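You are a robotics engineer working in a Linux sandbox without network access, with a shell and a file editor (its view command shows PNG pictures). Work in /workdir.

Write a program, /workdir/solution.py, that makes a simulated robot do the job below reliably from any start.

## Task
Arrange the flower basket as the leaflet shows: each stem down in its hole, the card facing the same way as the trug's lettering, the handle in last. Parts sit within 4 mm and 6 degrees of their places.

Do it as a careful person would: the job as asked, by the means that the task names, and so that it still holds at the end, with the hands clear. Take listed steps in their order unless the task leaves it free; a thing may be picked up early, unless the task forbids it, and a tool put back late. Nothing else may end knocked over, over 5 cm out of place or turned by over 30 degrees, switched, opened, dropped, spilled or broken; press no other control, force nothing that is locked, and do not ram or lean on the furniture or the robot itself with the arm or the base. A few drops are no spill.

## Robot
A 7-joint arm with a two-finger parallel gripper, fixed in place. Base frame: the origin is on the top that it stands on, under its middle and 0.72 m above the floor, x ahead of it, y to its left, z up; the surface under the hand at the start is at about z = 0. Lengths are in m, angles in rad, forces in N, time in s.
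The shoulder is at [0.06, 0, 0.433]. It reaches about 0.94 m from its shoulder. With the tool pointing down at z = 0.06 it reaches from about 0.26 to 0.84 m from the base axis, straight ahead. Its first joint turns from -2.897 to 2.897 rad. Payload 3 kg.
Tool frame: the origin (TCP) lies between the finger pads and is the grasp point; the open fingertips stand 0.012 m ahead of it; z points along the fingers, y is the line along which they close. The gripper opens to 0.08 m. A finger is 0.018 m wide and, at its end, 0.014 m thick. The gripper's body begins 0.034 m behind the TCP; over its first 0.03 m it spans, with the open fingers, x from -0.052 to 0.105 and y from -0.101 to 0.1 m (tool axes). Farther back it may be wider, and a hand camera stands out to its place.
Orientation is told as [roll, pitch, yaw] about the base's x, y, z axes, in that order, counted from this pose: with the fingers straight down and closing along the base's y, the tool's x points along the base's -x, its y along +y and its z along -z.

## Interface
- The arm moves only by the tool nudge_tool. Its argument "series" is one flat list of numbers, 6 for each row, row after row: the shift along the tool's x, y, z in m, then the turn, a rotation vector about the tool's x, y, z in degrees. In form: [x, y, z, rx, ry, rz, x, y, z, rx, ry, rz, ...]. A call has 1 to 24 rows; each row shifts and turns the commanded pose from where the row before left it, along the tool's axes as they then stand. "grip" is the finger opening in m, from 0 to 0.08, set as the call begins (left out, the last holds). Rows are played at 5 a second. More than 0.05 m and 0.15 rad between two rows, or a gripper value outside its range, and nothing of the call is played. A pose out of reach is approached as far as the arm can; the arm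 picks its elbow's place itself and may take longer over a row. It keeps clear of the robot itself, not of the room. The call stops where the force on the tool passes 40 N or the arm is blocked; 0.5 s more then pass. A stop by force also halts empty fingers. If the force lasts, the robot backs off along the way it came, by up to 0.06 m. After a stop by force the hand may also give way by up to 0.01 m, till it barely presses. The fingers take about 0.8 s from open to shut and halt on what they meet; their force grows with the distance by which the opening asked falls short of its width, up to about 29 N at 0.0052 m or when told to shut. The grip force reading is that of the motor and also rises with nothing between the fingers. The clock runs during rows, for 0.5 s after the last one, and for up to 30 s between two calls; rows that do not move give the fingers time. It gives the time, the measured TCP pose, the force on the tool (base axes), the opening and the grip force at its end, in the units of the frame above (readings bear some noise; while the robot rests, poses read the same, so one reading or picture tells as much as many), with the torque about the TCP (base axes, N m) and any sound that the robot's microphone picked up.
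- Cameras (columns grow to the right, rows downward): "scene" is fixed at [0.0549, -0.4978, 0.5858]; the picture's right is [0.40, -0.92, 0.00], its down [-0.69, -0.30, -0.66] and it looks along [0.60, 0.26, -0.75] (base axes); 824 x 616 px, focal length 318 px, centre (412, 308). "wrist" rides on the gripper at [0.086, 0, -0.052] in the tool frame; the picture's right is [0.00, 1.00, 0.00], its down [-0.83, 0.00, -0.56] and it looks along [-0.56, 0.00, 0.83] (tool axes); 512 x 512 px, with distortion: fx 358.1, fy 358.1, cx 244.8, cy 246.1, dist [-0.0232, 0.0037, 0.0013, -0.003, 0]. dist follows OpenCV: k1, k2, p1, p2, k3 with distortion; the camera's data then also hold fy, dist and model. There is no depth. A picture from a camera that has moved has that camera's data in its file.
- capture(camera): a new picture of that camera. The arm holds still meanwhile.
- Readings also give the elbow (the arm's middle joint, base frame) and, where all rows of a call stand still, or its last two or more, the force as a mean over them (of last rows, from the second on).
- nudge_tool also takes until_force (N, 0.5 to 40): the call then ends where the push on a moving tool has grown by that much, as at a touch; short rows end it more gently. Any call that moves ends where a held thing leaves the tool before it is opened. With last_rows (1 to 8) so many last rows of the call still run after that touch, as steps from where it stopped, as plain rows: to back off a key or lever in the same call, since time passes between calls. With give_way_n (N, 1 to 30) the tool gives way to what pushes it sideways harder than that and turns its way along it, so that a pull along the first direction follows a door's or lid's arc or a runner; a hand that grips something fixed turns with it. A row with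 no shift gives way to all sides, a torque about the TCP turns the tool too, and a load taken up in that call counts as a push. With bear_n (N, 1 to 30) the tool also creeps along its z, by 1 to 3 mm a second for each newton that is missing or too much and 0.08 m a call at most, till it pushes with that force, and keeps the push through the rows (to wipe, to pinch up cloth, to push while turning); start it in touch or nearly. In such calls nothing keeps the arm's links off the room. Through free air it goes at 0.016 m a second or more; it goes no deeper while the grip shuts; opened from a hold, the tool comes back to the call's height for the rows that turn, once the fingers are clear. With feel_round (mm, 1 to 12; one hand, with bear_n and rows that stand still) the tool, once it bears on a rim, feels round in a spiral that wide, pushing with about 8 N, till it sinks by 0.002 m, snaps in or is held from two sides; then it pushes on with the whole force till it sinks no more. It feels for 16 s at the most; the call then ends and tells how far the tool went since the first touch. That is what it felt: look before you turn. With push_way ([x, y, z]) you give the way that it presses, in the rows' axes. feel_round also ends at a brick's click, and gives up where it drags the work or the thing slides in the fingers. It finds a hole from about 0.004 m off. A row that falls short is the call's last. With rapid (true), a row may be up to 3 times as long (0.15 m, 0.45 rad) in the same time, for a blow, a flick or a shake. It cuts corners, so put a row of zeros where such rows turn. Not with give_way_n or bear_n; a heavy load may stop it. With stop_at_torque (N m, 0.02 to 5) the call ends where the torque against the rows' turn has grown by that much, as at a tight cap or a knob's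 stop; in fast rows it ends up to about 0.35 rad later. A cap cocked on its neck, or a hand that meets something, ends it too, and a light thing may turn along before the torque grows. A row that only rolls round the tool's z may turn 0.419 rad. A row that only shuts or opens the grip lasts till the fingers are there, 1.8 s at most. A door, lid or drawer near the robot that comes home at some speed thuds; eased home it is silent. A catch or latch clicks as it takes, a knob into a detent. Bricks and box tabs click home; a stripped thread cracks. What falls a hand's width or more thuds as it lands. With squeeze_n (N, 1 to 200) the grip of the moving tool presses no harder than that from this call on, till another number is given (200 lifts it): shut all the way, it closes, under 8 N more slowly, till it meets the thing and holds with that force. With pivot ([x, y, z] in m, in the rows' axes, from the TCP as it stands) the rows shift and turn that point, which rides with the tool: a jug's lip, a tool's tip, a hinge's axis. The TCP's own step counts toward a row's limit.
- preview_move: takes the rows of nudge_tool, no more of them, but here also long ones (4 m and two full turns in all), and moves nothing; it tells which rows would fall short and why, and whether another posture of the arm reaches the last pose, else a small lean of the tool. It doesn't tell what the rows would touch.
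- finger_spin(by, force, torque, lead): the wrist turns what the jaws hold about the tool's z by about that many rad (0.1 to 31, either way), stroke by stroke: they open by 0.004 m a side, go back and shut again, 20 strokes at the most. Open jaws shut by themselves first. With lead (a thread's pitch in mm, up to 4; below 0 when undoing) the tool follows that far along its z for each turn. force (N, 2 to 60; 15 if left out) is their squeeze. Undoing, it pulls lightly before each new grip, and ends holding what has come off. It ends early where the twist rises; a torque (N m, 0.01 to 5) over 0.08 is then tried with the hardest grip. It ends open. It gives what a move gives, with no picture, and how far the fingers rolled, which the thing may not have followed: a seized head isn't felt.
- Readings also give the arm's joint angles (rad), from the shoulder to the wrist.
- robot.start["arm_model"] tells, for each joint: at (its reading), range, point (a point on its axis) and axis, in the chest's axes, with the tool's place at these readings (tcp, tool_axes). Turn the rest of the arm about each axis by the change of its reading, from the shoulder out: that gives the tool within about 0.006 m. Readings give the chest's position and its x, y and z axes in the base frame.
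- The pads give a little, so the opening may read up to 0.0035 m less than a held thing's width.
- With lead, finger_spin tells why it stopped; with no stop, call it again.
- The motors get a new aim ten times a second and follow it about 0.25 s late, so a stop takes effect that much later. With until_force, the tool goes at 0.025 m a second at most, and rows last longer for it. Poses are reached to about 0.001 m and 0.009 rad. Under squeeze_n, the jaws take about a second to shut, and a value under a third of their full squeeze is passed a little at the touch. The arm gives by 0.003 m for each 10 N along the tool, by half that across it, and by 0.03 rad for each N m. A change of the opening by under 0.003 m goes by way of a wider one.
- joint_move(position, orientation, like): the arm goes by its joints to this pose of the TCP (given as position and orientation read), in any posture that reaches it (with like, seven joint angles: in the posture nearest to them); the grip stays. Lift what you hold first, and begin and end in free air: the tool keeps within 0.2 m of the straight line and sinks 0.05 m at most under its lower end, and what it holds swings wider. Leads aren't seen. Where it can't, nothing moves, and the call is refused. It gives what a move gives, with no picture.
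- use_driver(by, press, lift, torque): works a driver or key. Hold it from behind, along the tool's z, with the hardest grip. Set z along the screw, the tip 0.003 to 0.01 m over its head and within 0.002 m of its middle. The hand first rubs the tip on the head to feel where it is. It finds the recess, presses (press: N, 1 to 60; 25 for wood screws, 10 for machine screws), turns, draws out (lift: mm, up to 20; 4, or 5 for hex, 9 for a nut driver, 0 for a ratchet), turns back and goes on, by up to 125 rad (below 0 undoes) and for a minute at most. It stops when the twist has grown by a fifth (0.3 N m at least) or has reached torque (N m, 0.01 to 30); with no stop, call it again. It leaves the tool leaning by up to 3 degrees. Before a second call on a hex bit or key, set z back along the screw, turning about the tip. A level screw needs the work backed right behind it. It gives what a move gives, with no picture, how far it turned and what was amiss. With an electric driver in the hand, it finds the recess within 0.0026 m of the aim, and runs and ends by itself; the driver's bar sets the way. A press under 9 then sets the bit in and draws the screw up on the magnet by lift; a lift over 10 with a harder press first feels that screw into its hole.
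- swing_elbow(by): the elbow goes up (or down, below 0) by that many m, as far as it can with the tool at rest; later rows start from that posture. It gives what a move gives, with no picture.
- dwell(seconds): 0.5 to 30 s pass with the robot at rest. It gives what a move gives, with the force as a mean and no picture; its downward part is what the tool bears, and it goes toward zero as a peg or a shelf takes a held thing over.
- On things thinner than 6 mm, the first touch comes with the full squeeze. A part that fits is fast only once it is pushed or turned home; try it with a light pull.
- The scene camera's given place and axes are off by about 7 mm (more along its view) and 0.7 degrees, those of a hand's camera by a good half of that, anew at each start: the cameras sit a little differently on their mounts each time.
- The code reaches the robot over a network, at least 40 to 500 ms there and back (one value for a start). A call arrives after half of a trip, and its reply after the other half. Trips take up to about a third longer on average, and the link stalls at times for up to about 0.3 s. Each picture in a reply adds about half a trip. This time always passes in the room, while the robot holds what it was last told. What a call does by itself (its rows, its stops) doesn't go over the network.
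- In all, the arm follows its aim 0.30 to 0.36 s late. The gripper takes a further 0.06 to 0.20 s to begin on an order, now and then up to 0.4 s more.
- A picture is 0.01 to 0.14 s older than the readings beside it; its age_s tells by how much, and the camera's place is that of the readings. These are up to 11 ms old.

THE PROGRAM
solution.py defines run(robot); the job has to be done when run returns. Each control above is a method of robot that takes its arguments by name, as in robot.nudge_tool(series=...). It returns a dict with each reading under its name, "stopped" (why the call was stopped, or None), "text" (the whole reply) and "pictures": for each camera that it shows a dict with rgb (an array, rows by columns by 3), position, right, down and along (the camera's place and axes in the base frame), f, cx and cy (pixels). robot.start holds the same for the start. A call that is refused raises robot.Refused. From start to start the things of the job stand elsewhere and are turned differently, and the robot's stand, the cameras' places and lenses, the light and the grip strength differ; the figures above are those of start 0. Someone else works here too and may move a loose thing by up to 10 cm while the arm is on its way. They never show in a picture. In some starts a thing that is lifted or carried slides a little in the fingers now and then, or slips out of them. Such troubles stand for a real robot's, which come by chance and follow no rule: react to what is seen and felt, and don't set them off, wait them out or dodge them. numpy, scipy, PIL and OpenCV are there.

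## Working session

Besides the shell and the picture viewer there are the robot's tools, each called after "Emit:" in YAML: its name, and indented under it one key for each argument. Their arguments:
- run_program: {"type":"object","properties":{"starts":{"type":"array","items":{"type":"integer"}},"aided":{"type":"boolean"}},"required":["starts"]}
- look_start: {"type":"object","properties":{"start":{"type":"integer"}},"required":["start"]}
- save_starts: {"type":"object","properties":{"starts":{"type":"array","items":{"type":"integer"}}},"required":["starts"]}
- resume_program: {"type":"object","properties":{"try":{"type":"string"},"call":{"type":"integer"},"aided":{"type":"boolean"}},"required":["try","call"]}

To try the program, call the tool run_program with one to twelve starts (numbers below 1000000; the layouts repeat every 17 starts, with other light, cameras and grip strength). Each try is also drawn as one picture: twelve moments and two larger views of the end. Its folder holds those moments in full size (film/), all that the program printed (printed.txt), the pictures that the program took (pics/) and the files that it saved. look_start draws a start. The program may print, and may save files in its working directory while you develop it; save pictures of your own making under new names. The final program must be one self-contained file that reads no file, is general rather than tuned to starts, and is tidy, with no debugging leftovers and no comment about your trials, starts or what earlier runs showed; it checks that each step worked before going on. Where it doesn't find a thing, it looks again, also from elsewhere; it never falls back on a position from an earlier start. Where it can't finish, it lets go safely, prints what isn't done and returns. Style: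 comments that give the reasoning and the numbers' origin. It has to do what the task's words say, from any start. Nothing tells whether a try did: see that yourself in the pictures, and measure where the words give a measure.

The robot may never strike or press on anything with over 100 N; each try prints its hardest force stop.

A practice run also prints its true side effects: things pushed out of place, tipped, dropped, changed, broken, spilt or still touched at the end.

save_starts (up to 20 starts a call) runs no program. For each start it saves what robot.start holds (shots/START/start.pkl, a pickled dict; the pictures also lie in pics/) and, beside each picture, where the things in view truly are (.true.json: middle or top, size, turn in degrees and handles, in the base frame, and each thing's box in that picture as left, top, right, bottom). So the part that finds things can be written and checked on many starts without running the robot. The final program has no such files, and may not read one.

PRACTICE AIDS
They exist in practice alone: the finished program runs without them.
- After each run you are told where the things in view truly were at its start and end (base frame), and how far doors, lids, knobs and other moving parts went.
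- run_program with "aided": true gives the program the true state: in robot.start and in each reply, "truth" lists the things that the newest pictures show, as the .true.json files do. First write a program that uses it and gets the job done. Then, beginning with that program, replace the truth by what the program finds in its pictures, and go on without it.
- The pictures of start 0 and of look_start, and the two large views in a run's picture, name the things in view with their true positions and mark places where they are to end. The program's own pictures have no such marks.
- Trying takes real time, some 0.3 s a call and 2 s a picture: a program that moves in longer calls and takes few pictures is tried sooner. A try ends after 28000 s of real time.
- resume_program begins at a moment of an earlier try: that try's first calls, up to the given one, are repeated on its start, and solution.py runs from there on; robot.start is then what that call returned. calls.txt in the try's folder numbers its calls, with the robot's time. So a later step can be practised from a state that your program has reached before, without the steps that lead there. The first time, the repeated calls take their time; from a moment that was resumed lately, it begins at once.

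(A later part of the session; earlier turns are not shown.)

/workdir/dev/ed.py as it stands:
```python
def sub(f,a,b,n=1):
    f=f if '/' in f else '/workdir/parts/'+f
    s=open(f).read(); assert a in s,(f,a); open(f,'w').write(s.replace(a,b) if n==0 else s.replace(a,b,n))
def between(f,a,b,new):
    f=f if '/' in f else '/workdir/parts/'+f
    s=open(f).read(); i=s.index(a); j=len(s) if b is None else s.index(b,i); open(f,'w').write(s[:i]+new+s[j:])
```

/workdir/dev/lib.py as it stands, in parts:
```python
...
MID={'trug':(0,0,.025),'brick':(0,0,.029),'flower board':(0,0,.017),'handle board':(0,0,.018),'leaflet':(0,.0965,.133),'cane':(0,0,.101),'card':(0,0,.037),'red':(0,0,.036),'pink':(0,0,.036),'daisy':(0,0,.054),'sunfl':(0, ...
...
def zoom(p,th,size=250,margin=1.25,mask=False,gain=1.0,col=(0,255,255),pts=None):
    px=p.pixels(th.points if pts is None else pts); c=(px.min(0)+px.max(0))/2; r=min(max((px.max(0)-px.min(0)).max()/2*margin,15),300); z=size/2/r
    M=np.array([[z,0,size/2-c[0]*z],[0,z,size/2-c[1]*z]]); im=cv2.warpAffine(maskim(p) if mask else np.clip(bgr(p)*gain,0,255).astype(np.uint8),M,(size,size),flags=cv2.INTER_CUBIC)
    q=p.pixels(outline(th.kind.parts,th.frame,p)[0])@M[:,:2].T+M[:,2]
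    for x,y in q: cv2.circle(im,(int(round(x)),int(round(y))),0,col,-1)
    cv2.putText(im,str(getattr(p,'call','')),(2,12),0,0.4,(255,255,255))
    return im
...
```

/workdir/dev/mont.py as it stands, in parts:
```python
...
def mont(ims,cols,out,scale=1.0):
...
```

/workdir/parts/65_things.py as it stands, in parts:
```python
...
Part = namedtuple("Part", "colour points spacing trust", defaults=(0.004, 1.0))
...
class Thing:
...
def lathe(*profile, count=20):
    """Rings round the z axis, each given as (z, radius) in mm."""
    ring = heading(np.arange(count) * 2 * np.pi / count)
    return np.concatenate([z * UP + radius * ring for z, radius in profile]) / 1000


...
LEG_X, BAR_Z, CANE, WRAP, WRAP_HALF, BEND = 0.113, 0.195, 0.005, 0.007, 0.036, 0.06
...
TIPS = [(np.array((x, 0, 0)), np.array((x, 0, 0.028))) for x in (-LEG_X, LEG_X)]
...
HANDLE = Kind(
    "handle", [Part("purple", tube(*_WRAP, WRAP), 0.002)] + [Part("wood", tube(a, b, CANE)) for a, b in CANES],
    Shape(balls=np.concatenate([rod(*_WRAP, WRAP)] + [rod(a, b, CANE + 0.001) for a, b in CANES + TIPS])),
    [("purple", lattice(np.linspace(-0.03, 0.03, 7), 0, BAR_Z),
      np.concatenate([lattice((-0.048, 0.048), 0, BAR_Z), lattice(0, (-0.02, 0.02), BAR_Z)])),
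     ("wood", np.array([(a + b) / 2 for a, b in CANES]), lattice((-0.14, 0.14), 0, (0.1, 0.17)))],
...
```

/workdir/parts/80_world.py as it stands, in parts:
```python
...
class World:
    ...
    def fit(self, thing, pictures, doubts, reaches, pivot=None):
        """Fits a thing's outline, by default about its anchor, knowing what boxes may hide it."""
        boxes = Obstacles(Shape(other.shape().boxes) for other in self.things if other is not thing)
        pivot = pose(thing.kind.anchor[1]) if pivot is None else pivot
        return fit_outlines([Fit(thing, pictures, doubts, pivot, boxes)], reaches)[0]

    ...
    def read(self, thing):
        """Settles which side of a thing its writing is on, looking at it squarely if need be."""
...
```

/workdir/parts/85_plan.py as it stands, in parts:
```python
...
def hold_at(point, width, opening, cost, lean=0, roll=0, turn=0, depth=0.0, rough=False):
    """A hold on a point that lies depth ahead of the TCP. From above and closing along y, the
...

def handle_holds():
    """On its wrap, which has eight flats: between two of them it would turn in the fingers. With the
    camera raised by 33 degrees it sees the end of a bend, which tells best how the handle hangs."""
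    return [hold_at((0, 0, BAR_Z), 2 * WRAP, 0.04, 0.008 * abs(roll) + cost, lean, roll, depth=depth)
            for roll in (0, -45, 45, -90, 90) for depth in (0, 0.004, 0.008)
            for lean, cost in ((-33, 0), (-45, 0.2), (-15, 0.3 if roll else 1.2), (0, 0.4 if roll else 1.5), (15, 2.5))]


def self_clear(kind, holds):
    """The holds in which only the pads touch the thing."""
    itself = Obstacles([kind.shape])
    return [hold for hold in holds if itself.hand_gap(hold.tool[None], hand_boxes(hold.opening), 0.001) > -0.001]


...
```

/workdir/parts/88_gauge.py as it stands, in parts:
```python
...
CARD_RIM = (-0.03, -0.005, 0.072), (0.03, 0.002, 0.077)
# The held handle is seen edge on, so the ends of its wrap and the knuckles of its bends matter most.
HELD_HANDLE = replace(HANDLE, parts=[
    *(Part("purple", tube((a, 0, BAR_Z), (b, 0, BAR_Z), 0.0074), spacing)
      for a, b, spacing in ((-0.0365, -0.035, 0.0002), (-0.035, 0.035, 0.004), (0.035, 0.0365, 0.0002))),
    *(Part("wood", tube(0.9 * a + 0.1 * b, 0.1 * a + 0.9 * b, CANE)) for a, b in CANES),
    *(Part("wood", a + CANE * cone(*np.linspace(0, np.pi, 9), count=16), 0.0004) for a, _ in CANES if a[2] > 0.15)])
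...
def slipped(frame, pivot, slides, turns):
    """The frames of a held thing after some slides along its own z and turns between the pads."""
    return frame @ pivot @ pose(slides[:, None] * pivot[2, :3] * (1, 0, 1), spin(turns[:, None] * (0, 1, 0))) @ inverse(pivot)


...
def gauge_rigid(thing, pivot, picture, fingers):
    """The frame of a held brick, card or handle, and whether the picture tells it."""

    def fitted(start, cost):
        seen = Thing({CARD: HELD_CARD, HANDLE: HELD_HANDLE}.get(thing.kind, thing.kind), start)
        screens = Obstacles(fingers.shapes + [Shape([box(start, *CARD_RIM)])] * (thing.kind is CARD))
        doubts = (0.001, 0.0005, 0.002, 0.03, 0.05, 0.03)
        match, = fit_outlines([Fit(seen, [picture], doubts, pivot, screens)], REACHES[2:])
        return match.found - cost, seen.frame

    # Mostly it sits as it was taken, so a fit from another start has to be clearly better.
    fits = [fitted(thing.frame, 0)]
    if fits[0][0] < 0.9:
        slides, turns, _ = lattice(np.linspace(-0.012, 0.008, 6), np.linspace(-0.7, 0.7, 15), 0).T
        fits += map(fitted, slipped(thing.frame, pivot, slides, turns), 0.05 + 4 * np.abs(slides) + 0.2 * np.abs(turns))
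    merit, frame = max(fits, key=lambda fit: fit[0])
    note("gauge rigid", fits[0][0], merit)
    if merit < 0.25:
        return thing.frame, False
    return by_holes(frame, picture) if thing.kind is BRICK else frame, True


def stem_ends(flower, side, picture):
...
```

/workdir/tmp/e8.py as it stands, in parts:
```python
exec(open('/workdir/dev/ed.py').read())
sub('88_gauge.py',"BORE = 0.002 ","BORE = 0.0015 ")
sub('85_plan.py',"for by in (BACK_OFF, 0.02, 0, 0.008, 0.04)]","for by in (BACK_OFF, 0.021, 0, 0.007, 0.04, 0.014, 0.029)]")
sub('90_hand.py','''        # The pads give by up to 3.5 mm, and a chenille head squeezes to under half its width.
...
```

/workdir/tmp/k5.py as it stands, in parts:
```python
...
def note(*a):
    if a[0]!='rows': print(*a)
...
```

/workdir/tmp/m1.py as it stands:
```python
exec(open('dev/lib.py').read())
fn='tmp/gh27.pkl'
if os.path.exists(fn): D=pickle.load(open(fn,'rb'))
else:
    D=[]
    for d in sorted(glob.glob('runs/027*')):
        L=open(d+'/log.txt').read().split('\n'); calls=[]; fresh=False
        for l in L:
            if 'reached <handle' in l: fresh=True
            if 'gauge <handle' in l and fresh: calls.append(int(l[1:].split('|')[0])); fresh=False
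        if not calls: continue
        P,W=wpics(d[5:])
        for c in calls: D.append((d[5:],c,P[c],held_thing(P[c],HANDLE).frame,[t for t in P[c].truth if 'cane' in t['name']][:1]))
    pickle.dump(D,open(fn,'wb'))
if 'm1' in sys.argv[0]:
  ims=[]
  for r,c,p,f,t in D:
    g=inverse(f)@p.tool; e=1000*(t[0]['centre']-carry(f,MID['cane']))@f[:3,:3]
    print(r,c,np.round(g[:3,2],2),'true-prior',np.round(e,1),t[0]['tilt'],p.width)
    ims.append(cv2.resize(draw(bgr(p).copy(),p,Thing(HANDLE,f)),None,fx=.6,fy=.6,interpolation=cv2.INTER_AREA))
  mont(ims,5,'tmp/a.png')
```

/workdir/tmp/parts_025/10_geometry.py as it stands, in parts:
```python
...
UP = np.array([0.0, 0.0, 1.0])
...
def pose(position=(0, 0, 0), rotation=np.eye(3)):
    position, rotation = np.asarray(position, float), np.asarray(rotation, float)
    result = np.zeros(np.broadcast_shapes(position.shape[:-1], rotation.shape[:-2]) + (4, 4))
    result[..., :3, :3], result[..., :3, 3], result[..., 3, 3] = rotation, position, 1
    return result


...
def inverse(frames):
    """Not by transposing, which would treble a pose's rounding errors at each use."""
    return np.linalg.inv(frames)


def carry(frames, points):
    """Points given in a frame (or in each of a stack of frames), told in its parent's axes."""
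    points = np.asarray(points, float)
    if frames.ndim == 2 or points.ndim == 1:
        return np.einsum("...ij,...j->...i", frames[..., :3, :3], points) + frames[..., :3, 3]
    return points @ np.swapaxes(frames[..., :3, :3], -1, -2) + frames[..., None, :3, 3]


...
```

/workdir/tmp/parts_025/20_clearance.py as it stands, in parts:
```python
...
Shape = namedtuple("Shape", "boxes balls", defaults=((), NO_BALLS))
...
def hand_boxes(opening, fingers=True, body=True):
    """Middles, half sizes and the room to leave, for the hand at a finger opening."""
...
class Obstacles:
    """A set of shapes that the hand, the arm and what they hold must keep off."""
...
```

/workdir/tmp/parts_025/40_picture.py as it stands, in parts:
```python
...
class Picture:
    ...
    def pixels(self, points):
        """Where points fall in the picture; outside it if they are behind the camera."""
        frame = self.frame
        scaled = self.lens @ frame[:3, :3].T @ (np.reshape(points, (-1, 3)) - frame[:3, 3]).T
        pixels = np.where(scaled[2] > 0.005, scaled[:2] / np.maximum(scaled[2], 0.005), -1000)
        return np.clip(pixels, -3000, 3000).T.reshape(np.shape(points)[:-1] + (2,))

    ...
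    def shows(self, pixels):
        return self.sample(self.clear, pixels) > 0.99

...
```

View /workdir/tmp/a.png

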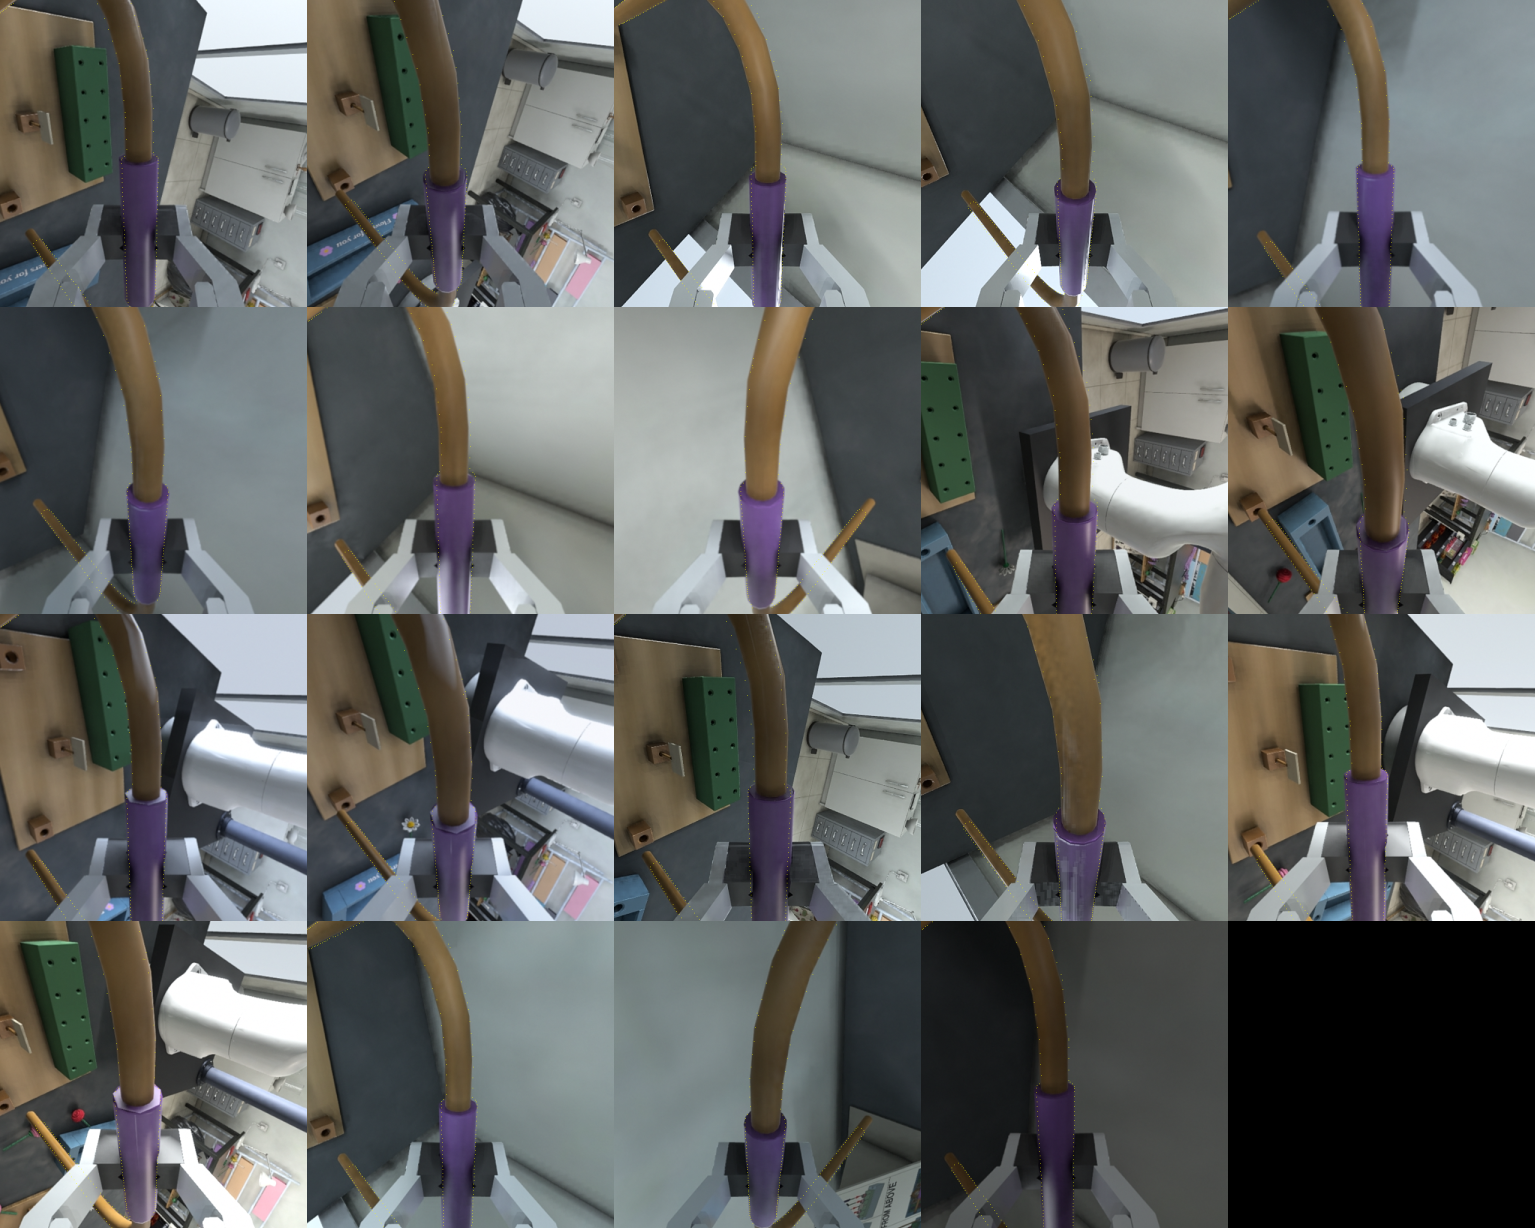

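```bash
cd /workdir; export OMP_NUM_THREADS=1; grep -n "HANDLE\b" parts/65_things.py | head; grep -n "CANES\|^WRAP\|BAR_Z" parts/65_things.py; cat > tmp/m2.py <<'E'
exec(open('tmp/m1.py').read())
if sys.argv[1]=='plain': HELD_HANDLE=HANDLE
for r,c,p,f,t in D:
    g=inverse(f)@p.tool
    m,h,_=hand_boxes(p.width,body=False); fingers=Obstacles([Shape(list(zip(p.tool@pose(m),h)))]); p.clear[:]=255
    pivot=pose((0,0,BAR_Z),g[:3,:3]); out=[]
    for sl,tu in ((0,0),(0.004,0.06),(0.002,-0.1),(0.008,0.2)):
        f0=slipped(f,pivot,np.array([sl]),np.array([tu]))[0]; t0=time.process_time()
        fr,ok=gauge_rigid(Thing(HANDLE,f0),pivot,p,fingers); out.append(str(np.round(1000*(carry(fr,MID['cane'])-t[0]['centre'])@f[:3,:3],1))+'!'*(not ok))
    print(r,c,np.round(g[0,2],2),'prior',np.round(1000*(carry(f,MID['cane'])-t[0]['centre'])@f[:3,:3],1),*out,'%.1fs'%(time.process_time()-t0),flush=True)
E
timeout 500 python3 -W ignore tmp/m2.py plain
```

```text
156:HANDLE = Kind(
148:LEG_X, BAR_Z, CANE, WRAP, WRAP_HALF, BEND = 0.113, 0.195, 0.005, 0.007, 0.036, 0.06
151:    [LEG_X - BEND + BEND * np.cos(_ANGLES), 0 * _ANGLES, BAR_Z - BEND + BEND * np.sin(_ANGLES)]),
152:    (WRAP_HALF, 0, BAR_Z)])
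153:CANES = [(a * (side, 1, 1), b * (side, 1, 1)) for side in (-1, 1) for a, b in zip(_HALF_ARCH, _HALF_ARCH[1:])]
155:_WRAP = (-WRAP_HALF, 0, BAR_Z), (WRAP_HALF, 0, BAR_Z)
157:    "handle", [Part("purple", tube(*_WRAP, WRAP), 0.002)] + [Part("wood", tube(a, b, CANE)) for a, b in CANES],
158:    Shape(balls=np.concatenate([rod(*_WRAP, WRAP)] + [rod(a, b, CANE + 0.001) for a, b in CANES + TIPS])),
159:    [("purple", lattice(np.linspace(-0.03, 0.03, 7), 0, BAR_Z),
160:      np.concatenate([lattice((-0.048, 0.048), 0, BAR_Z), lattice(0, (-0.02, 0.02), BAR_Z)])),
161:     ("wood", np.array([(a + b) / 2 for a, b in CANES]), lattice((-0.14, 0.14), 0, (0.1, 0.17)))],
162:    (("purple",), (0, 0, BAR_Z), 0.018), leaning(3), end_on=(1.5, 0, 1.5))
027_start0 10 -0.26 prior [ 0.4 -0.2  0.2] [-0.1 -0.6  0.6] [-0.3 -0.9  1.6] [-2.  -2.3  0.8] [-5.1 -5.1  2.4] 4.0s
027_start0 32 0.0 prior [-0.9  0.4  0.5] [-1.4 -0.7  0.4] [-1.9 -1.   0.7] [-1.5 -0.8  0.6] [-2.7 -1.8  1.4] 4.1s
027_start1 13 -0.26 prior [-1.2 -0.2  0.5] [-0.5 -0.7  0.5] [-0.7 -1.   1.5] [-0.5 -0.6  0.2] [-4.5 -4.9  2.5] 4.6s
027_start1 32 -0.0 prior [-0.5 -1.2  0.5] [-1.  -0.8 -0.2] [-1.5 -1.3  0.3] [-0.5 -0.6 -0.1] [-2.1 -1.6  0.5] 4.0s
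027_start11 11 -0.26 prior [ 1.1 -0.6  0. ] [ 0.4 -0.5  0.5] [ 0.3 -0.7  1.1] [ 0.4 -0.7  0.9] [-3.5 -4.4  1.6] 5.7s
027_start11 29 0.0 prior [-0.8  0.   0.4] [-1.  -0.2  0.5] [-1.5 -0.5  0.8] [-0.   0.5  0.9] [-3.1 -1.5  1. ] 4.7s
027_start13 10 -0.26 prior [-0.8  0.8 -0.4] [-0.9  0.3 -0. ] [-2.3 -1.   0.6] [-3.7 -2.1 -0.1] [-5.  -3.6  0.8] 4.3s
027_start13 35 0.0 prior [ 0.8 -0.9 -0.3] [-0.7 -0.1  0.2] [-1.3  0.2  0.5] [ 0.2 -0.6 -0. ] [-1.4  0.4  0.5] 3.4s
027_start2 11 -0.26 prior [-0.  -0.   0.1] [ 0.1 -0.4  0.8] [-0.  -0.5  1.2] [ 0.  -0.5  1. ] [-0.2 -0.7  1.8] 0.0s
027_start2 33 0.0 prior [-0.4  0.8 -0.2] [-0.   0.9 -0.2] [-0.   0.9 -0. ] [ 0.1  1.  -0. ] [-0.2  0.8  0.3] 4.4s
027_start3 11 -0.26 prior [ 0.2  0.6 -0.4] [-0.2  0.5  0.2] [-0.2  0.1  1.6] [-0.2  0.3  0.9] [-0.4 -0.2  2.7] 3.3s
027_start3 33 -0.0 prior [-0.   0.4 -0.2] [-0.8  0.3 -0.3] [-1.2  0.1 -0. ] [-0.9  0.3 -0.1] [-1.7 -0.3  0.1] 4.3s
027_start4 11 -0.26 prior [ 1.   0.1 -0.5] [ 0.2 -0.3  0.5] [ 0.1 -0.5  1.2] [ 0.1 -0.3  0.8] [ 0.  -0.6  1.7] 5.8s
027_start4 41 -0.0 prior [ 0.8 -0.5 -0.3] [0.4 0.  0.6] [ 0.2 -0.1  0.7] [-0.1 -0.4  0.5] [-0.3 -0.6  0.7] 4.6s
027_start5 11 -0.26 prior [0.9 0.4 0.4] [ 0.  -0.1  1.3] [-1.3 -1.4  2.5] [-0.2 -0.4  1.9] [-3.9 -3.7  2.9] 3.3s
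027_start5 30 0.0 prior [ 0.6  0.5 -0.2] [-0.1 -0.3  0.3] [-0.5 -0.5  0.5] [ 0.  -0.2  0.4] [-1.3 -1.   0.7] 3.5s
027_start8 10 -0.26 prior [0.2 0.  0.8] [-0.3 -0.4  0.4] [-0.3 -0.6  1.1] [-0.3 -0.5  0.8] [-0.4 -0.6  1.2] 3.6s
027_start8 35 -0.0 prior [-0.2 -0.5  0. ] [-1.1 -0.6  0. ] [-1.5 -0.3  0.3] [-1.2 -0.5  0.1] [-2.1 -0.   1.2] 3.2s
027_start83 11 -0.26 prior [ 0.1  0.8 -0.3] [0.1 0.3 0.4] [-0.1  0.2  1.2] [0.  0.2 0.8] [-4.2 -3.4  1.6] 3.4s
```

```bash
cd /workdir; cat parts/65_things.py | sed -n 1,222p
```

```text
# ---------------------------------------------------------------------------------------------
# The things of the job. Their measures were taken from calibrated pictures of the hand's camera.
# ---------------------------------------------------------------------------------------------

# A convex piece of one colour; its outline is checked every spacing m and counts by trust.
Part = namedtuple("Part", "colour points spacing trust", defaults=(0.004, 1.0))


@dataclass(eq=False)
class Kind:
    name: str
    parts: list        # what a fit sees
    shape: Shape       # what the hand keeps off
    marks: list        # for a search: each a colour, points that have it, and points that do not
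    anchor: tuple      # where a search begins: colours, point, and radius (None: stands flat)
    turns: np.ndarray  # the orientations that a search tries
    end_on: tuple = (1, 0, 0)  # how badly it shows from along each of its axes
    writing: list = ()         # points on its writing: 2 mm apart along it, five across
    drum: tuple = None         # a flower's head: from z, to z, radius


@dataclass(eq=False)
class Thing:
    kind: Kind
    frame: np.ndarray

    def shape(self, frame=None):
        frame = self.frame if frame is None else frame
        boxes, balls = self.kind.shape
        return Shape([(frame @ own, half) for own, half in boxes], carry_balls(frame, balls))

    def balls(self, tool):
        """The thing as balls in a tool's axes; each box is filled with them."""
        balls = [self.kind.shape.balls[::2]]
        for frame, half in self.kind.shape.boxes:
            radius = np.clip(half.min(), 0.003, 0.01)
            inner = lattice(*[np.linspace(-each, each, int(1.2 * each / radius) + 2)
                              for each in np.maximum(half - radius, 0)])
            balls.append(np.column_stack([carry(frame, inner), np.full(len(inner), radius)]))
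        return carry_balls(inverse(tool) @ self.frame, np.concatenate(balls))

    @property
    def upright(self):
        return self.frame[2, 2] > 0.7

    @property
    def anchor(self):
        return carry(self.frame, self.kind.anchor[1])

    @property
    def points(self):
        return carry(self.frame, np.concatenate([part.points for part in self.kind.parts]))

    @property
    def middle(self):
        return (self.points.min(0) + self.points.max(0)) / 2


def lattice(xs, ys, zs):
    return np.array(list(itertools.product(*map(np.atleast_1d, (xs, ys, zs)))), float)


def corners(low, high, bevel=0.0):
    middle, half = np.add(low, high) / 2, np.subtract(high, low) / 2
    insets = bevel * (1 - np.eye(3)) if bevel else np.zeros((1, 3))
    return (middle + lattice(*[(-1, 1)] * 3) * (half - insets[:, None])).reshape(-1, 3)


def lathe(*profile, count=20):
    """Rings round the z axis, each given as (z, radius) in mm."""
    ring = heading(np.arange(count) * 2 * np.pi / count)
    return np.concatenate([z * UP + radius * ring for z, radius in profile]) / 1000


def tube(start, end, radius):
    first, second = across(unit(np.subtract(end, start)))
    ring = lathe((0, 1000 * radius), count=12)[:, :2] @ np.array([first, second])
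    return np.concatenate([start + ring, end + ring])


def stem(length):
    """A flower's stem or the card's pick: 3.9 mm thick, with a round tip."""
    return lathe((0.4, 1), (2, 1.95), (length, 1.95), count=12)


def rim(half_x, half_y, z):
    """Points round a rectangle."""
    return np.concatenate([lattice(half_x * np.linspace(-0.85, 0.85, 5), (-half_y, half_y), z),
                           lattice((-half_x, half_x), half_y * np.linspace(-0.7, 0.7, 3), z)])


def solid(*spans):
    return [box(np.eye(4), low, high) for low, high in spans]


def yaws(step, whole=360):
    return spin(np.radians(np.arange(0, whole, step))[:, None] * UP)


def leaning(step):
    """The ways in which a flat thing may stand, lie, or lean on something."""
    return np.concatenate([yaws(step, 180)] + [yaws(step) @ spin((tilt, 0, 0)) for tilt in np.radians((25, 48, 70, 90))])


STEM = 0.002

# The trug: origin under its middle, x along it, the lettering on its -y side.
TRUG_SPAN = (-0.1255, -0.0375, 0), (0.1255, 0.0375, 0.05)
TRUG = Kind("trug", [Part("blue", corners(*TRUG_SPAN))], Shape(solid(TRUG_SPAN)),
            [("blue", rim(0.118, 0.031, 0.048), rim(0.15, 0.062, 0.04))],
            (("blue", "green"), (0, 0, 0.045), None), yaws(6, 180),
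            writing=lattice(np.linspace(-0.05, 0.05, 51), -0.0375, np.linspace(0.022, 0.03, 5)))
TRUG_FLOOR = 0.012

# The brick: origin under its middle, x along it; five holes in each of two rows.
BRICK_SPAN = (-0.1, -0.027, 0), (0.1, 0.027, 0.058)
BRICK = Kind("brick", [Part("green", corners(*BRICK_SPAN, 0.0012))], Shape(solid(BRICK_SPAN)),
             [("green", rim(0.092, 0.02, 0.05), rim(0.125, 0.052, 0.045))],
             (("green",), (0, 0, 0.05), None), yaws(6, 180))
BRICK_TOP, HOLE_PITCH, HOLE_ROW, HOLE_DEPTH = 0.058, 0.04, 0.016, 0.028

# The two boards: origin under the middle; the flowers' one has three rails, the other three blocks.
BOARD_TOP = 0.008
BOARD_SPAN = (-0.145, -0.1, 0), (0.145, 0.1, BOARD_TOP)
RAILS = [((-half, y - 0.012, 0), (half, y + 0.012, 0.034))
         for half, y in ((0.117, -0.06), (0.117, 0.01), (0.062, 0.075))]
BLOCKS = [((x - 0.013, y - 0.013, 0), (x + 0.013, y + 0.013, 0.036))
          for x, y in ((-0.113, 0.07), (0.113, 0.07), (0, 0.023))]
RACK, BOARD = (Kind(name, [Part("wood", corners(*BOARD_SPAN), 0.008)], Shape(solid(BOARD_SPAN, *on_it)),
                    [("wood", rim(0.135, 0.09, 0.008), rim(0.165, 0.12, 0.008))],
                    (("wood", "green"), (0, 0, 0.008), None), yaws(6, 180))
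               for name, on_it in (("flower board", RAILS), ("handle board", BLOCKS)))

# The leaflet: origin under the middle of its front foot, y toward the wall. It leans back.
LEAFLET_LEAN, LEAFLET_HALF, LEAFLET_HEIGHT, LEAFLET_DEPTH = 0.468, 0.21, 0.297, 0.193
SHEET, _ALONG = pose(rotation=spin((-LEAFLET_LEAN, 0, 0))), np.linspace(-0.2, 0.2, 12)
LEAFLET = Kind(
    "leaflet", [Part("pale", carry(SHEET, lattice((-LEAFLET_HALF, LEAFLET_HALF), 0, (0, LEAFLET_HEIGHT))), 0.008)],
    Shape([box(SHEET, (-LEAFLET_HALF, -0.003, 0), (LEAFLET_HALF, 0.1, LEAFLET_HEIGHT + 0.003))]),
    [("pale", carry(SHEET, lattice(_ALONG, 0, 0.01)), lattice(_ALONG, -0.015, 0)),
     *[("pale", *(carry(SHEET, lattice(side * x, 0, (0.015, 0.035, 0.055, 0.075))) for x in (0.198, 0.235)))
       for side in (-1, 1)]],
    (("pale",), (0, 0.006, 0.012), None), yaws(2))

# The handle: origin between the tips of its legs, x along its bar, z up.
LEG_X, BAR_Z, CANE, WRAP, WRAP_HALF, BEND = 0.113, 0.195, 0.005, 0.007, 0.036, 0.06
_ANGLES = np.linspace(0, np.pi / 2, 6)
_HALF_ARCH = np.array([(LEG_X, 0, 0.028), (LEG_X, 0, 0.08), *np.column_stack(
    [LEG_X - BEND + BEND * np.cos(_ANGLES), 0 * _ANGLES, BAR_Z - BEND + BEND * np.sin(_ANGLES)]),
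    (WRAP_HALF, 0, BAR_Z)])
CANES = [(a * (side, 1, 1), b * (side, 1, 1)) for side in (-1, 1) for a, b in zip(_HALF_ARCH, _HALF_ARCH[1:])]
TIPS = [(np.array((x, 0, 0)), np.array((x, 0, 0.028))) for x in (-LEG_X, LEG_X)]
_WRAP = (-WRAP_HALF, 0, BAR_Z), (WRAP_HALF, 0, BAR_Z)
HANDLE = Kind(
    "handle", [Part("purple", tube(*_WRAP, WRAP), 0.002)] + [Part("wood", tube(a, b, CANE)) for a, b in CANES],
    Shape(balls=np.concatenate([rod(*_WRAP, WRAP)] + [rod(a, b, CANE + 0.001) for a, b in CANES + TIPS])),
    [("purple", lattice(np.linspace(-0.03, 0.03, 7), 0, BAR_Z),
      np.concatenate([lattice((-0.048, 0.048), 0, BAR_Z), lattice(0, (-0.02, 0.02), BAR_Z)])),
     ("wood", np.array([(a + b) / 2 for a, b in CANES]), lattice((-0.14, 0.14), 0, (0.1, 0.17)))],
    (("purple",), (0, 0, BAR_Z), 0.018), leaning(3), end_on=(1.5, 0, 1.5))

# The card: origin at the tip of its pick, z up, the print on its -y side.
CARD_SPAN = (-0.02, -0.0026, 0.0455), (0.02, 0, 0.074)
CARD = Kind(
    "card", [Part("card", corners(*CARD_SPAN), 0.002), Part("wood", stem(45.5), 0.003)],
    Shape(solid(CARD_SPAN), rod((0, 0, STEM), (0, 0, 0.045), STEM)),
    [("card", lattice((-0.016, -0.009, 0.009, 0.016), -0.0013, (0.048, 0.06, 0.07)),
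      np.concatenate([lattice((-0.028, 0.028), 0, (0.05, 0.068)), lattice((-0.012, 0.012), 0, (0.034, 0.084))])),
     ("wood", lattice(0, 0, (0.01, 0.02, 0.03, 0.038)), np.zeros((0, 3)))],
    (("card",), (0, 0, 0.06), 0.017), leaning(6), end_on=(1.5, 0, 2),
    writing=lattice(np.linspace(-0.012, 0.012, 13), -0.0013, (0.052, 0.055, 0.062, 0.065, 0.068)))

# Flowers: origin at the stem's tip, z toward the head. A search tries 1500 even directions.
_RISE = np.linspace(-0.9999, 0.9999, 1500)
_AXES = heading(np.arange(1500) * 2.39996) * np.sqrt(1 - _RISE[:, None] ** 2) + _RISE[:, None] * UP
ANY_AXIS = spin(unit(np.cross(UP, _AXES)) * np.arccos(_RISE)[:, None])


def flower(name, colours, calyx, head, drum):
    """A flower from the (z, radius) profiles of its calyx and its head, in mm. To the touch the
    head is a drum, given as (from z, to z, radius)."""
    neck, (widest, radius) = calyx[0][0], max(head, key=lambda ring: ring[1])
    middle = (head[0][0] + head[-1][0]) / 2
    parts = [Part("green", stem(neck), 0.002),
             Part(colours[0], lathe(*head), 0.002, 0.15), Part("green", lathe(*calyx), 0.002, 0.15)]
    along = np.linspace(3, calyx[-1][0], 12)
    inner = [(z, 0.7 * r) for z, r in head[1:] if r > 0.6 * radius]
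    marks = [(colours[0], lathe(*inner, count=6), lathe((widest, 1.4 * radius + 6), count=8)),
             ("green", lattice(0, 0, along / 1000), lathe((along[3], 12), (along[6], 12), count=5))]
    balls = [rod((0, 0, STEM), (0, 0, neck / 1000), STEM)]
    low, high, wide = drum
    for z, r in calyx + [(z, wide) for z in np.linspace(low + 3, high - 3, (high - low) // 6)]:
        ring = lathe((z, max(r - 3, 0)), count=int(max(1, 1.3 * (r - 3))))
        balls.append(np.column_stack([ring, np.full(len(ring), 0.003)]))
    return Kind(name, parts, Shape(balls=np.concatenate(balls)), marks,
                (colours, (0, 0, middle / 1000), max(radius, 14) / 1000), ANY_AXIS, end_on=(0, 0, 2),
                drum=np.array(drum) / 1000)


_ROSE = ([(46.5, 4), (51, 7)], [(52.5, 8), (56, 12), (60, 14.5), (66, 14), (69.5, 10.3), (71, 4)],
         (54, 72, 15))
RED_ROSE, PINK_ROSE = flower("red rose", ("red",), *_ROSE), flower("pink rose", ("pink",), *_ROSE)
DAISY = flower("daisy", ("pale", "yellow"), [(86.5, 4.5), (93, 7)],
               [(94, 5), (97, 13), (102, 19.5), (105, 18)], (95, 108, 20))
SUNFLOWER = flower("sunflower", ("yellow",), [(120.5, 4.5), (127, 7)],
                   [(128, 7), (131, 17), (136, 26.3), (138.5, 25)], (129, 142, 27))
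LAVENDER = flower("lavender", ("purple",), [(87, 2.1), (89, 2.1)],
                  [(89, 3), (93, 7.4), (103, 7.1), (112, 6.7), (121, 6.1), (130, 5.3), (138, 4.6),
                   (142.5, 2.5)], (90, 145, 7))
ROSES = (RED_ROSE, PINK_ROSE)


def lying(kind, point, yaw, floor=0.0, tip_floor=0.0):
    """A flower that lies with its head at a point and its stem trailing behind a heading; its x
    points down. With no floor for the tip it balances level on its head, as roses do."""
    low, high, radius = kind.drum
    rise = 0 if tip_floor is None else np.arctan((floor + radius - tip_floor - STEM) / (low - STEM))
    rotation = spin(yaw * UP) @ spin((0, np.pi / 2 - rise, 0))
    head = (point[0], point[1], floor + radius * np.cos(rise) + (high - low) / 2 * np.sin(rise))
    return pose(head, rotation) @ pose((0, 0, -(low + high) / 2))
```

```bash
cd /workdir; cat parts/70_fit.py
```

```text
# ---------------------------------------------------------------------------------------------
# Fitting a thing's outline to pictures.
# ---------------------------------------------------------------------------------------------


def outline(parts, frame, picture):
    """Points along the outline of a thing as a picture sees it, each with a second point a
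    little farther along, and with the index of its part."""
    hulls, found = [], []
    for index, part in enumerate(parts):
        points = carry(frame, part.points)
        local = (points - picture.eye) @ picture.frame[:3, :3]
        if local[:, 2].min() < 0.008:
            continue
        plane = local[:, :2] / local[:, 2:]
        order = cv2.convexHull(plane.astype(np.float32), returnPoints=False)[:, 0]
        ring = np.append(order, order[0])
        sides = np.diff(plane[ring], axis=0)
        outward = unit(sides[:, ::-1] * (1, -1))
        hulls.append((outward, (outward * plane[order]).sum(1)))
        steps = np.diff(points[ring], axis=0)
        run = np.concatenate([[0], np.cumsum(norm(steps))])
        at = np.arange(part.spacing / 2, run[-1], part.spacing)
        side = np.searchsorted(run, at) - 1
        along = unit(steps)[side]
        found.append((points[order][side] + along * (at - run[side])[:, None], along, index))
    result = [(np.zeros((0, 3)), np.zeros((0, 3)), np.zeros(0, int))]
    for own, (points, along, index) in enumerate(found):
        local = (points - picture.eye) @ picture.frame[:3, :3]
        free = np.ones(len(points), bool)
        for outward, limits in hulls[:own] + hulls[own + 1:]:
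            free &= (local[:, :2] / local[:, 2:] @ outward.T - limits).max(1) > 0.5 / picture.focal
        result.append((points[free], points[free] + 0.001 * along[free], np.full(free.sum(), index)))
    return [np.concatenate(column) for column in zip(*result)]


def edges(parts, frame, picture, reach, screens):
    """Looks across a thing's outline, by reach m or 2 pixels at least, for where its colour ends.
    Gives the outline's points, how fast each one's pixel goes outward as the point moves
    (pixels a metre), how far out the edge lies (pixels), and how sure that is (0: no edge, below
    0: behind one of the screens)."""
    points, ahead, which = outline(parts, frame, picture)
    pixels = picture.pixels(points)
    seen = picture.shows(pixels)
    points, pixels, which = points[seen], pixels[seen], which[seen]
    if not len(points):
        return points, points, np.zeros(0), np.zeros(0)
    along = unit(picture.pixels(ahead[seen]) - pixels)
    outward = along[:, ::-1] * (1, -1)
    slopes = (picture.pixels(points[:, None] + 1e-4 * np.eye(3)) - pixels[:, None]) @ outward[..., None]
    span = np.clip(reach * picture.scale(points), 2, 30)[:, None]
    steps = np.arange(-np.ceil(span.max()) - 4, np.ceil(span.max()) + 4.1, 0.5)
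    lines = pixels[:, None] + steps[:, None] * outward[:, None]
    fit = np.zeros(lines.shape[:2])
    for index in np.unique(which):
        own = which == index
        fit[own] = picture.sample(picture.mask(parts[index].colour), lines[own])
        if parts[index].colour == "card":
            # In the shade it is hardly paler than the board, so it is also told by being of one
            # shade all round, and unlike what is behind it. Grain changes a shade by about 5 %.
            shades = np.log(picture.sample(picture.rgb, lines[own]) + 0.02)
            like_face = ramp(-norm(shades - np.median(shades[:, :4], (0, 1))), -0.15, 0.1)
            fit[own] = np.maximum(fit[own], like_face) * ramp(norm(shades - shades[:, -4:].mean(1)[:, None]), 0.15, 0.1)
    drop = ndimage.correlate1d(fit, np.array([1, 1, 1, 1, 1, 0, -1, -1, -1, -1, -1]) / 5)
    drop *= (np.abs(steps) <= span) & ndimage.minimum_filter1d(picture.shows(lines), 9)
    best = (drop * (1 - 0.4 * (steps / span) ** 2)).argmax(1)
    # The colour's end is only good to a pixel; the steepest change near it is good to a fifth.
    strip = sum(picture.sample(picture.rgb, lines + shift * along[:, None]) for shift in (-1, 0, 1))
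    change = (ndimage.gaussian_filter1d(np.sqrt(strip), 1.2, axis=1, order=1) ** 2).sum(-1)
    offset = steps[best]
    for width in (1.5, 1.0, 1.0):
        near = change * np.exp(-0.5 * ((steps - offset[:, None]) / width) ** 2) + 1e-12
        offset = near @ steps / near.sum(1)
    sure = ramp(drop[np.arange(len(best)), best], 0.45, 0.4)
    sure[screens.hides(picture.eye[None], points)[0]] = -1
    return points, slopes[..., 0] / 1e-4, offset, sure * np.array([part.trust for part in parts])[which]


def nudged(frame, step):
    return frame @ pose(step[:3], spin(step[3:]))


# A thing, its pictures, how far its pose may be off along and about the axes of a pivot that is
# given in its own frame, and the obstacles that may hide parts of it.
Fit = namedtuple("Fit", "thing pictures doubts pivot screens", defaults=(np.eye(4), Obstacles([])))
# The share of a thing's outline in view that was found, and the share of all that is in view.
Match = namedtuple("Match", "found in_view")
# How far from an outline its edges are looked for, round by round.
REACHES = (0.012, 0.008, 0.005, 0.003, 0.002, 0.001, 0.001)
# The doubts of a thing that stands flat at a known height, and of one that may lie any way.
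FLAT, LOOSE = (0.02, 0.02, 1e-5, 1e-5, 1e-5, 0.2), (0.01, 0.01, 0.01, 0.15, 0.15, 0.15)


def fit_outlines(jobs, reaches, camera=None):
    """Moves things, and if a camera is given its mounting error too, till outlines and edges
    agree. Returns a Match for each."""
    # The data sheet's figures for a hand's camera: 4 mm and 0.4 degrees.
    doubts = [job.doubts for job in jobs] + [(0.004,) * 3 + (0.007,) * 3] * (camera is not None)
    firmness, moved = 1 / np.concatenate(doubts) ** 2, np.zeros(6 * len(doubts))
    for reach in reaches:
        rows, offsets, sures, spans, owners = [np.zeros((0, len(moved)))], [], [], [], []
        for index, (thing, pictures, _, pivot, screens) in enumerate(jobs):
            for picture in pictures:
                points, slopes, offset, sure = edges(thing.kind.parts, thing.frame, picture, reach, screens)
                row = np.zeros((len(points), len(doubts), 6))
                riders = [(index, thing.frame @ pivot, 1)] + [(-1, picture.frame, -1)] * (camera is not None)
                for slot, frame, sign in riders:
                    turning = np.cross(points - frame[:3, 3], slopes)
                    row[:, slot] = sign * np.hstack([slopes @ frame[:3, :3], turning @ frame[:3, :3]])
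                rows.append(row.reshape(len(points), len(moved)))
                offsets += list(offset)
                sures += list(sure)
                spans += list(np.maximum(reach * picture.scale(points), 2))
                owners += [index] * len(points)
        rows, offsets, sures, spans, owners = np.concatenate(rows), *map(np.array, (offsets, sures, spans, owners))
        step = np.zeros_like(moved)
        for share in (0.6, 0.45, 0.3, 0.3):  # edges far from the others' consensus count less and less
            # Neighbouring edges err alike, so six of them count as one that is good to a pixel.
            weights = np.maximum(sures, 0) / 6 / (1 + ((offsets - rows @ step) / (share * spans)) ** 2) ** 2
            step = np.linalg.solve(rows.T * weights @ rows + np.diag(firmness),
                                   rows.T * weights @ offsets - firmness * moved)
        moved += step
        for job, own in zip(jobs, step.reshape(-1, 6)):
            job.thing.frame = nudged(job.thing.frame @ job.pivot, own) @ inverse(job.pivot)
        if camera is not None:
            camera.error = nudged(camera.error, step[-6:])
    agree = (sures > 0) & (np.abs(offsets - rows @ step) < 0.7 * spans)
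    counts = [[each[owners == index].sum() for each in (agree, sures >= 0, sures < 2)] for index in range(len(jobs))]
    return [Match(found / max(shown, 12), shown / max(total, 1)) for found, shown, total in counts]
```

```bash
cd /workdir; export OMP_NUM_THREADS=1; cat > tmp/m3.py <<'E'
exec(open('tmp/m1.py').read())
H=replace(HANDLE,parts=HANDLE.parts+[Part("wood",a+lathe((0,0.5),(0.4,2),(1.5,3.6),(3,4.6),(5,5),(28,5)),0.001) for a,_ in TIPS])
ims=[]
for r,c,p,f,t in D:
    g=inverse(f)@p.tool
    m,h,_=hand_boxes(p.width,body=False); fingers=Obstacles([Shape(list(zip(p.tool@pose(m),h)))]); p.clear[:]=255
    pivot=pose((0,0,BAR_Z),g[:3,:3]); HELD_HANDLE=HANDLE
    fr,ok=gauge_rigid(Thing(HANDLE,f),pivot,p,fingers)
    tips=[carry(fr,[a-0.005*UP,b+0.005*UP]) for a,b in TIPS]; tip=max(tips,key=lambda q:p.shows(p.pixels(q)).sum())
    ims.append(zoom(p,Thing(H,fr),size=280,pts=tip,gain=1.5))
mont(ims,5,'tmp/a.png')
E
timeout 500 python3 -W ignore tmp/m3.py
```

```text
(no output)
```

View /workdir/tmp/a.png

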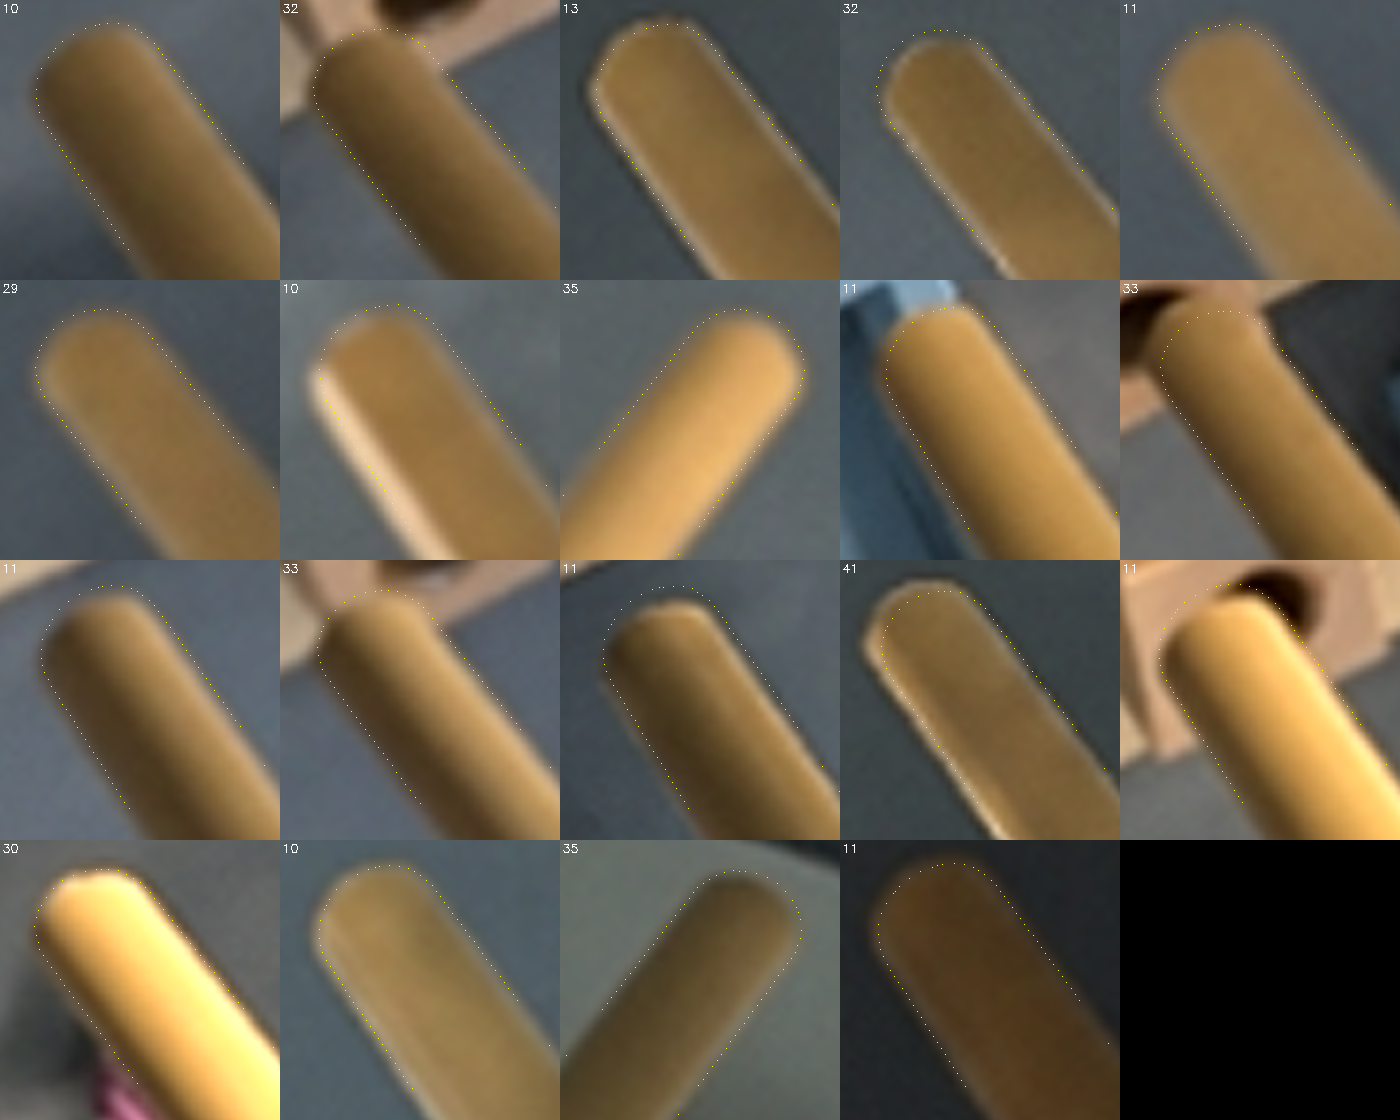

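```bash
cd /workdir; export OMP_NUM_THREADS=1; cat > tmp/e.py <<'E'
exec(open('/workdir/dev/ed.py').read())
between('88_gauge.py','# The held handle is seen edge on','BORE =','''# The handle's round tips show only once it is out of its blocks.
HELD_HANDLE = replace(HANDLE, parts=HANDLE.parts + [
    Part("wood", tip + lathe(*profile), spacing) for tip, _ in TIPS
    for profile, spacing in ((((0, 0.5), (0.5, 2), (1.6, 3.5), (3.2, 4.5), (5, 4.7)), 0.0005), (((7, 4.7), (28, 4.7)), 0.004))])
''')
sub('88_gauge.py','''    merit, frame = max(fits, key=lambda fit: fit[0])
    note("gauge rigid", fits[0][0], merit)
    if merit < 0.25:
        return thing.frame, False
''','''    merit, frame = max(fits, key=lambda fit: fit[0])
    note("gauge rigid", fits[0][0], merit)
    if merit < 0.25:
        return thing.frame, False
    if thing.kind is HANDLE:  # a fit is held back toward its start, and the long legs magnify what is left
        frame = fitted(fitted(frame, 0)[1], 0)[1]
''')
between('85_plan.py','def handle_holds():','def self_clear','''def handle_holds():
    """On its wrap, which has eight flats: between two of them it would turn in the fingers. From
    45 degrees to one side the camera sees the far leg's tip, which tells best how it hangs."""
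    return [hold_at((0, 0, BAR_Z), 2 * WRAP, 0.04, cost + extra, lean, roll, depth=depth)
            for roll, cost in ((-45, 0), (45, 0), (0, 1.2), (-90, 0.7), (90, 0.7)) for depth in (0, 0.004, 0.008)
            for lean, extra in ((0, 0), (-15, 0.25), (-33, 0.5), (15, 1.5))]


''')
E
python3 tmp/e.py; timeout 500 python3 -W ignore tmp/m2.py held
```

```text
027_start0 10 -0.26 prior [ 0.4 -0.2  0.2] [-0.5 -0.8  1.1] [-0.6 -1.   1.4] [-0.5 -0.9  1.3] [-1.2 -1.6  2.3] 8.5s
027_start0 32 0.0 prior [-0.9  0.4  0.5] [-1.7 -0.8  0.3] [-1.7 -0.8  0.3] [-1.7 -0.8  0.3] [-1.8 -0.9  0.3] 4.8s
027_start1 13 -0.26 prior [-1.2 -0.2  0.5] [-0.4 -0.8  0.6] [-0.3 -0.9  0.8] [-0.3 -0.9  0.7] [-0.4 -0.8  0.6] 4.9s
027_start1 32 -0.0 prior [-0.5 -1.2  0.5] [-0.4 -0.4 -0.4] [-0.6 -0.5 -0.3] [-0.4 -0.4 -0.5] [-1.1 -0.8 -0. ] 5.0s
027_start11 11 -0.26 prior [ 1.1 -0.6  0. ] [ 0.3 -0.5  0.8] [ 0.2 -0.6  0.8] [ 0.2 -0.6  0.8] [ 0.2 -0.6  0.9] 6.3s
027_start11 29 0.0 prior [-0.8  0.   0.4] [-1.2 -0.2  0.6] [-1.2 -0.2  0.7] [-0.8 -0.1  0.5] [-1.3 -0.3  0.7] 4.3s
027_start13 10 -0.26 prior [-0.8  0.8 -0.4] [-1.  -0.1  0.3] [-1.  -0.1  0.4] [-0.9 -0.1  0.3] [-1.  -0.1  0.4] 6.5s
027_start13 35 0.0 prior [ 0.8 -0.9 -0.3] [-1.3  0.3  0.7] [-1.3  0.3  0.7] [-1.3  0.3  0.7] [-1.4  0.3  0.7] 5.9s
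027_start2 11 -0.26 prior [-0.  -0.   0.1] [ 0.1 -0.5  0.8] [ 0.1 -0.5  0.8] [ 0.1 -0.5  0.7] [-0.  -0.5  0.9] 0.2s
027_start2 33 0.0 prior [-0.4  0.8 -0.2] [-0.9  0.5 -0.1] [-0.9  0.5 -0.1] [-0.9  0.5 -0.1] [-1.1  0.4 -0.1] 4.6s
027_start3 11 -0.26 prior [ 0.2  0.6 -0.4] [-0.3  0.4  0.7] [-0.3  0.3  0.9] [-0.3  0.3  0.8] [-0.3  0.1  1.2] 6.0s
027_start3 33 -0.0 prior [-0.   0.4 -0.2] [-1.2  0.1 -0.2] [-1.2  0.1 -0.2] [-1.3  0.2 -0.2] [-1.3  0.1 -0.2] 6.3s
027_start4 11 -0.26 prior [ 1.   0.1 -0.5] [ 0.1 -0.3  0.8] [-0.1 -0.4  0.9] [ 0.  -0.3  0.8] [-0.1 -0.3  0.9] 5.8s
027_start4 41 -0.0 prior [ 0.8 -0.5 -0.3] [-0.6 -0.6  0.5] [-0.7 -0.6  0.5] [-0.7 -0.6  0.5] [-0.7 -0.6  0.5] 7.5s
027_start5 11 -0.26 prior [0.9 0.4 0.4] [-0.3 -0.7  3. ] [-0.2 -0.7  3.5] [-0.2 -0.7  3.4] [-1.  -1.4  3.4] 5.5s
027_start5 30 0.0 prior [ 0.6  0.5 -0.2] [-0.4 -0.4  0.5] [-0.4 -0.4  0.6] [-0.4 -0.4  0.6] [-0.4 -0.4  0.6] 5.0s
027_start8 10 -0.26 prior [0.2 0.  0.8] [-0.3 -0.5  0.5] [-0.3 -0.5  0.5] [-0.3 -0.5  0.5] [-0.3 -0.5  0.5] 4.6s
027_start8 35 -0.0 prior [-0.2 -0.5  0. ] [-1.1 -0.7  0.3] [-1.1 -0.7  0.3] [-1.1 -0.7  0.3] [-1.2 -0.6  0.3] 5.1s
027_start83 11 -0.26 prior [ 0.1  0.8 -0.3] [-0.8 -0.4  1.2] [-0.9 -0.5  1.2] [-0.9 -0.5  1.2] [-1.1 -0.6  1.5] 4.9s
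```

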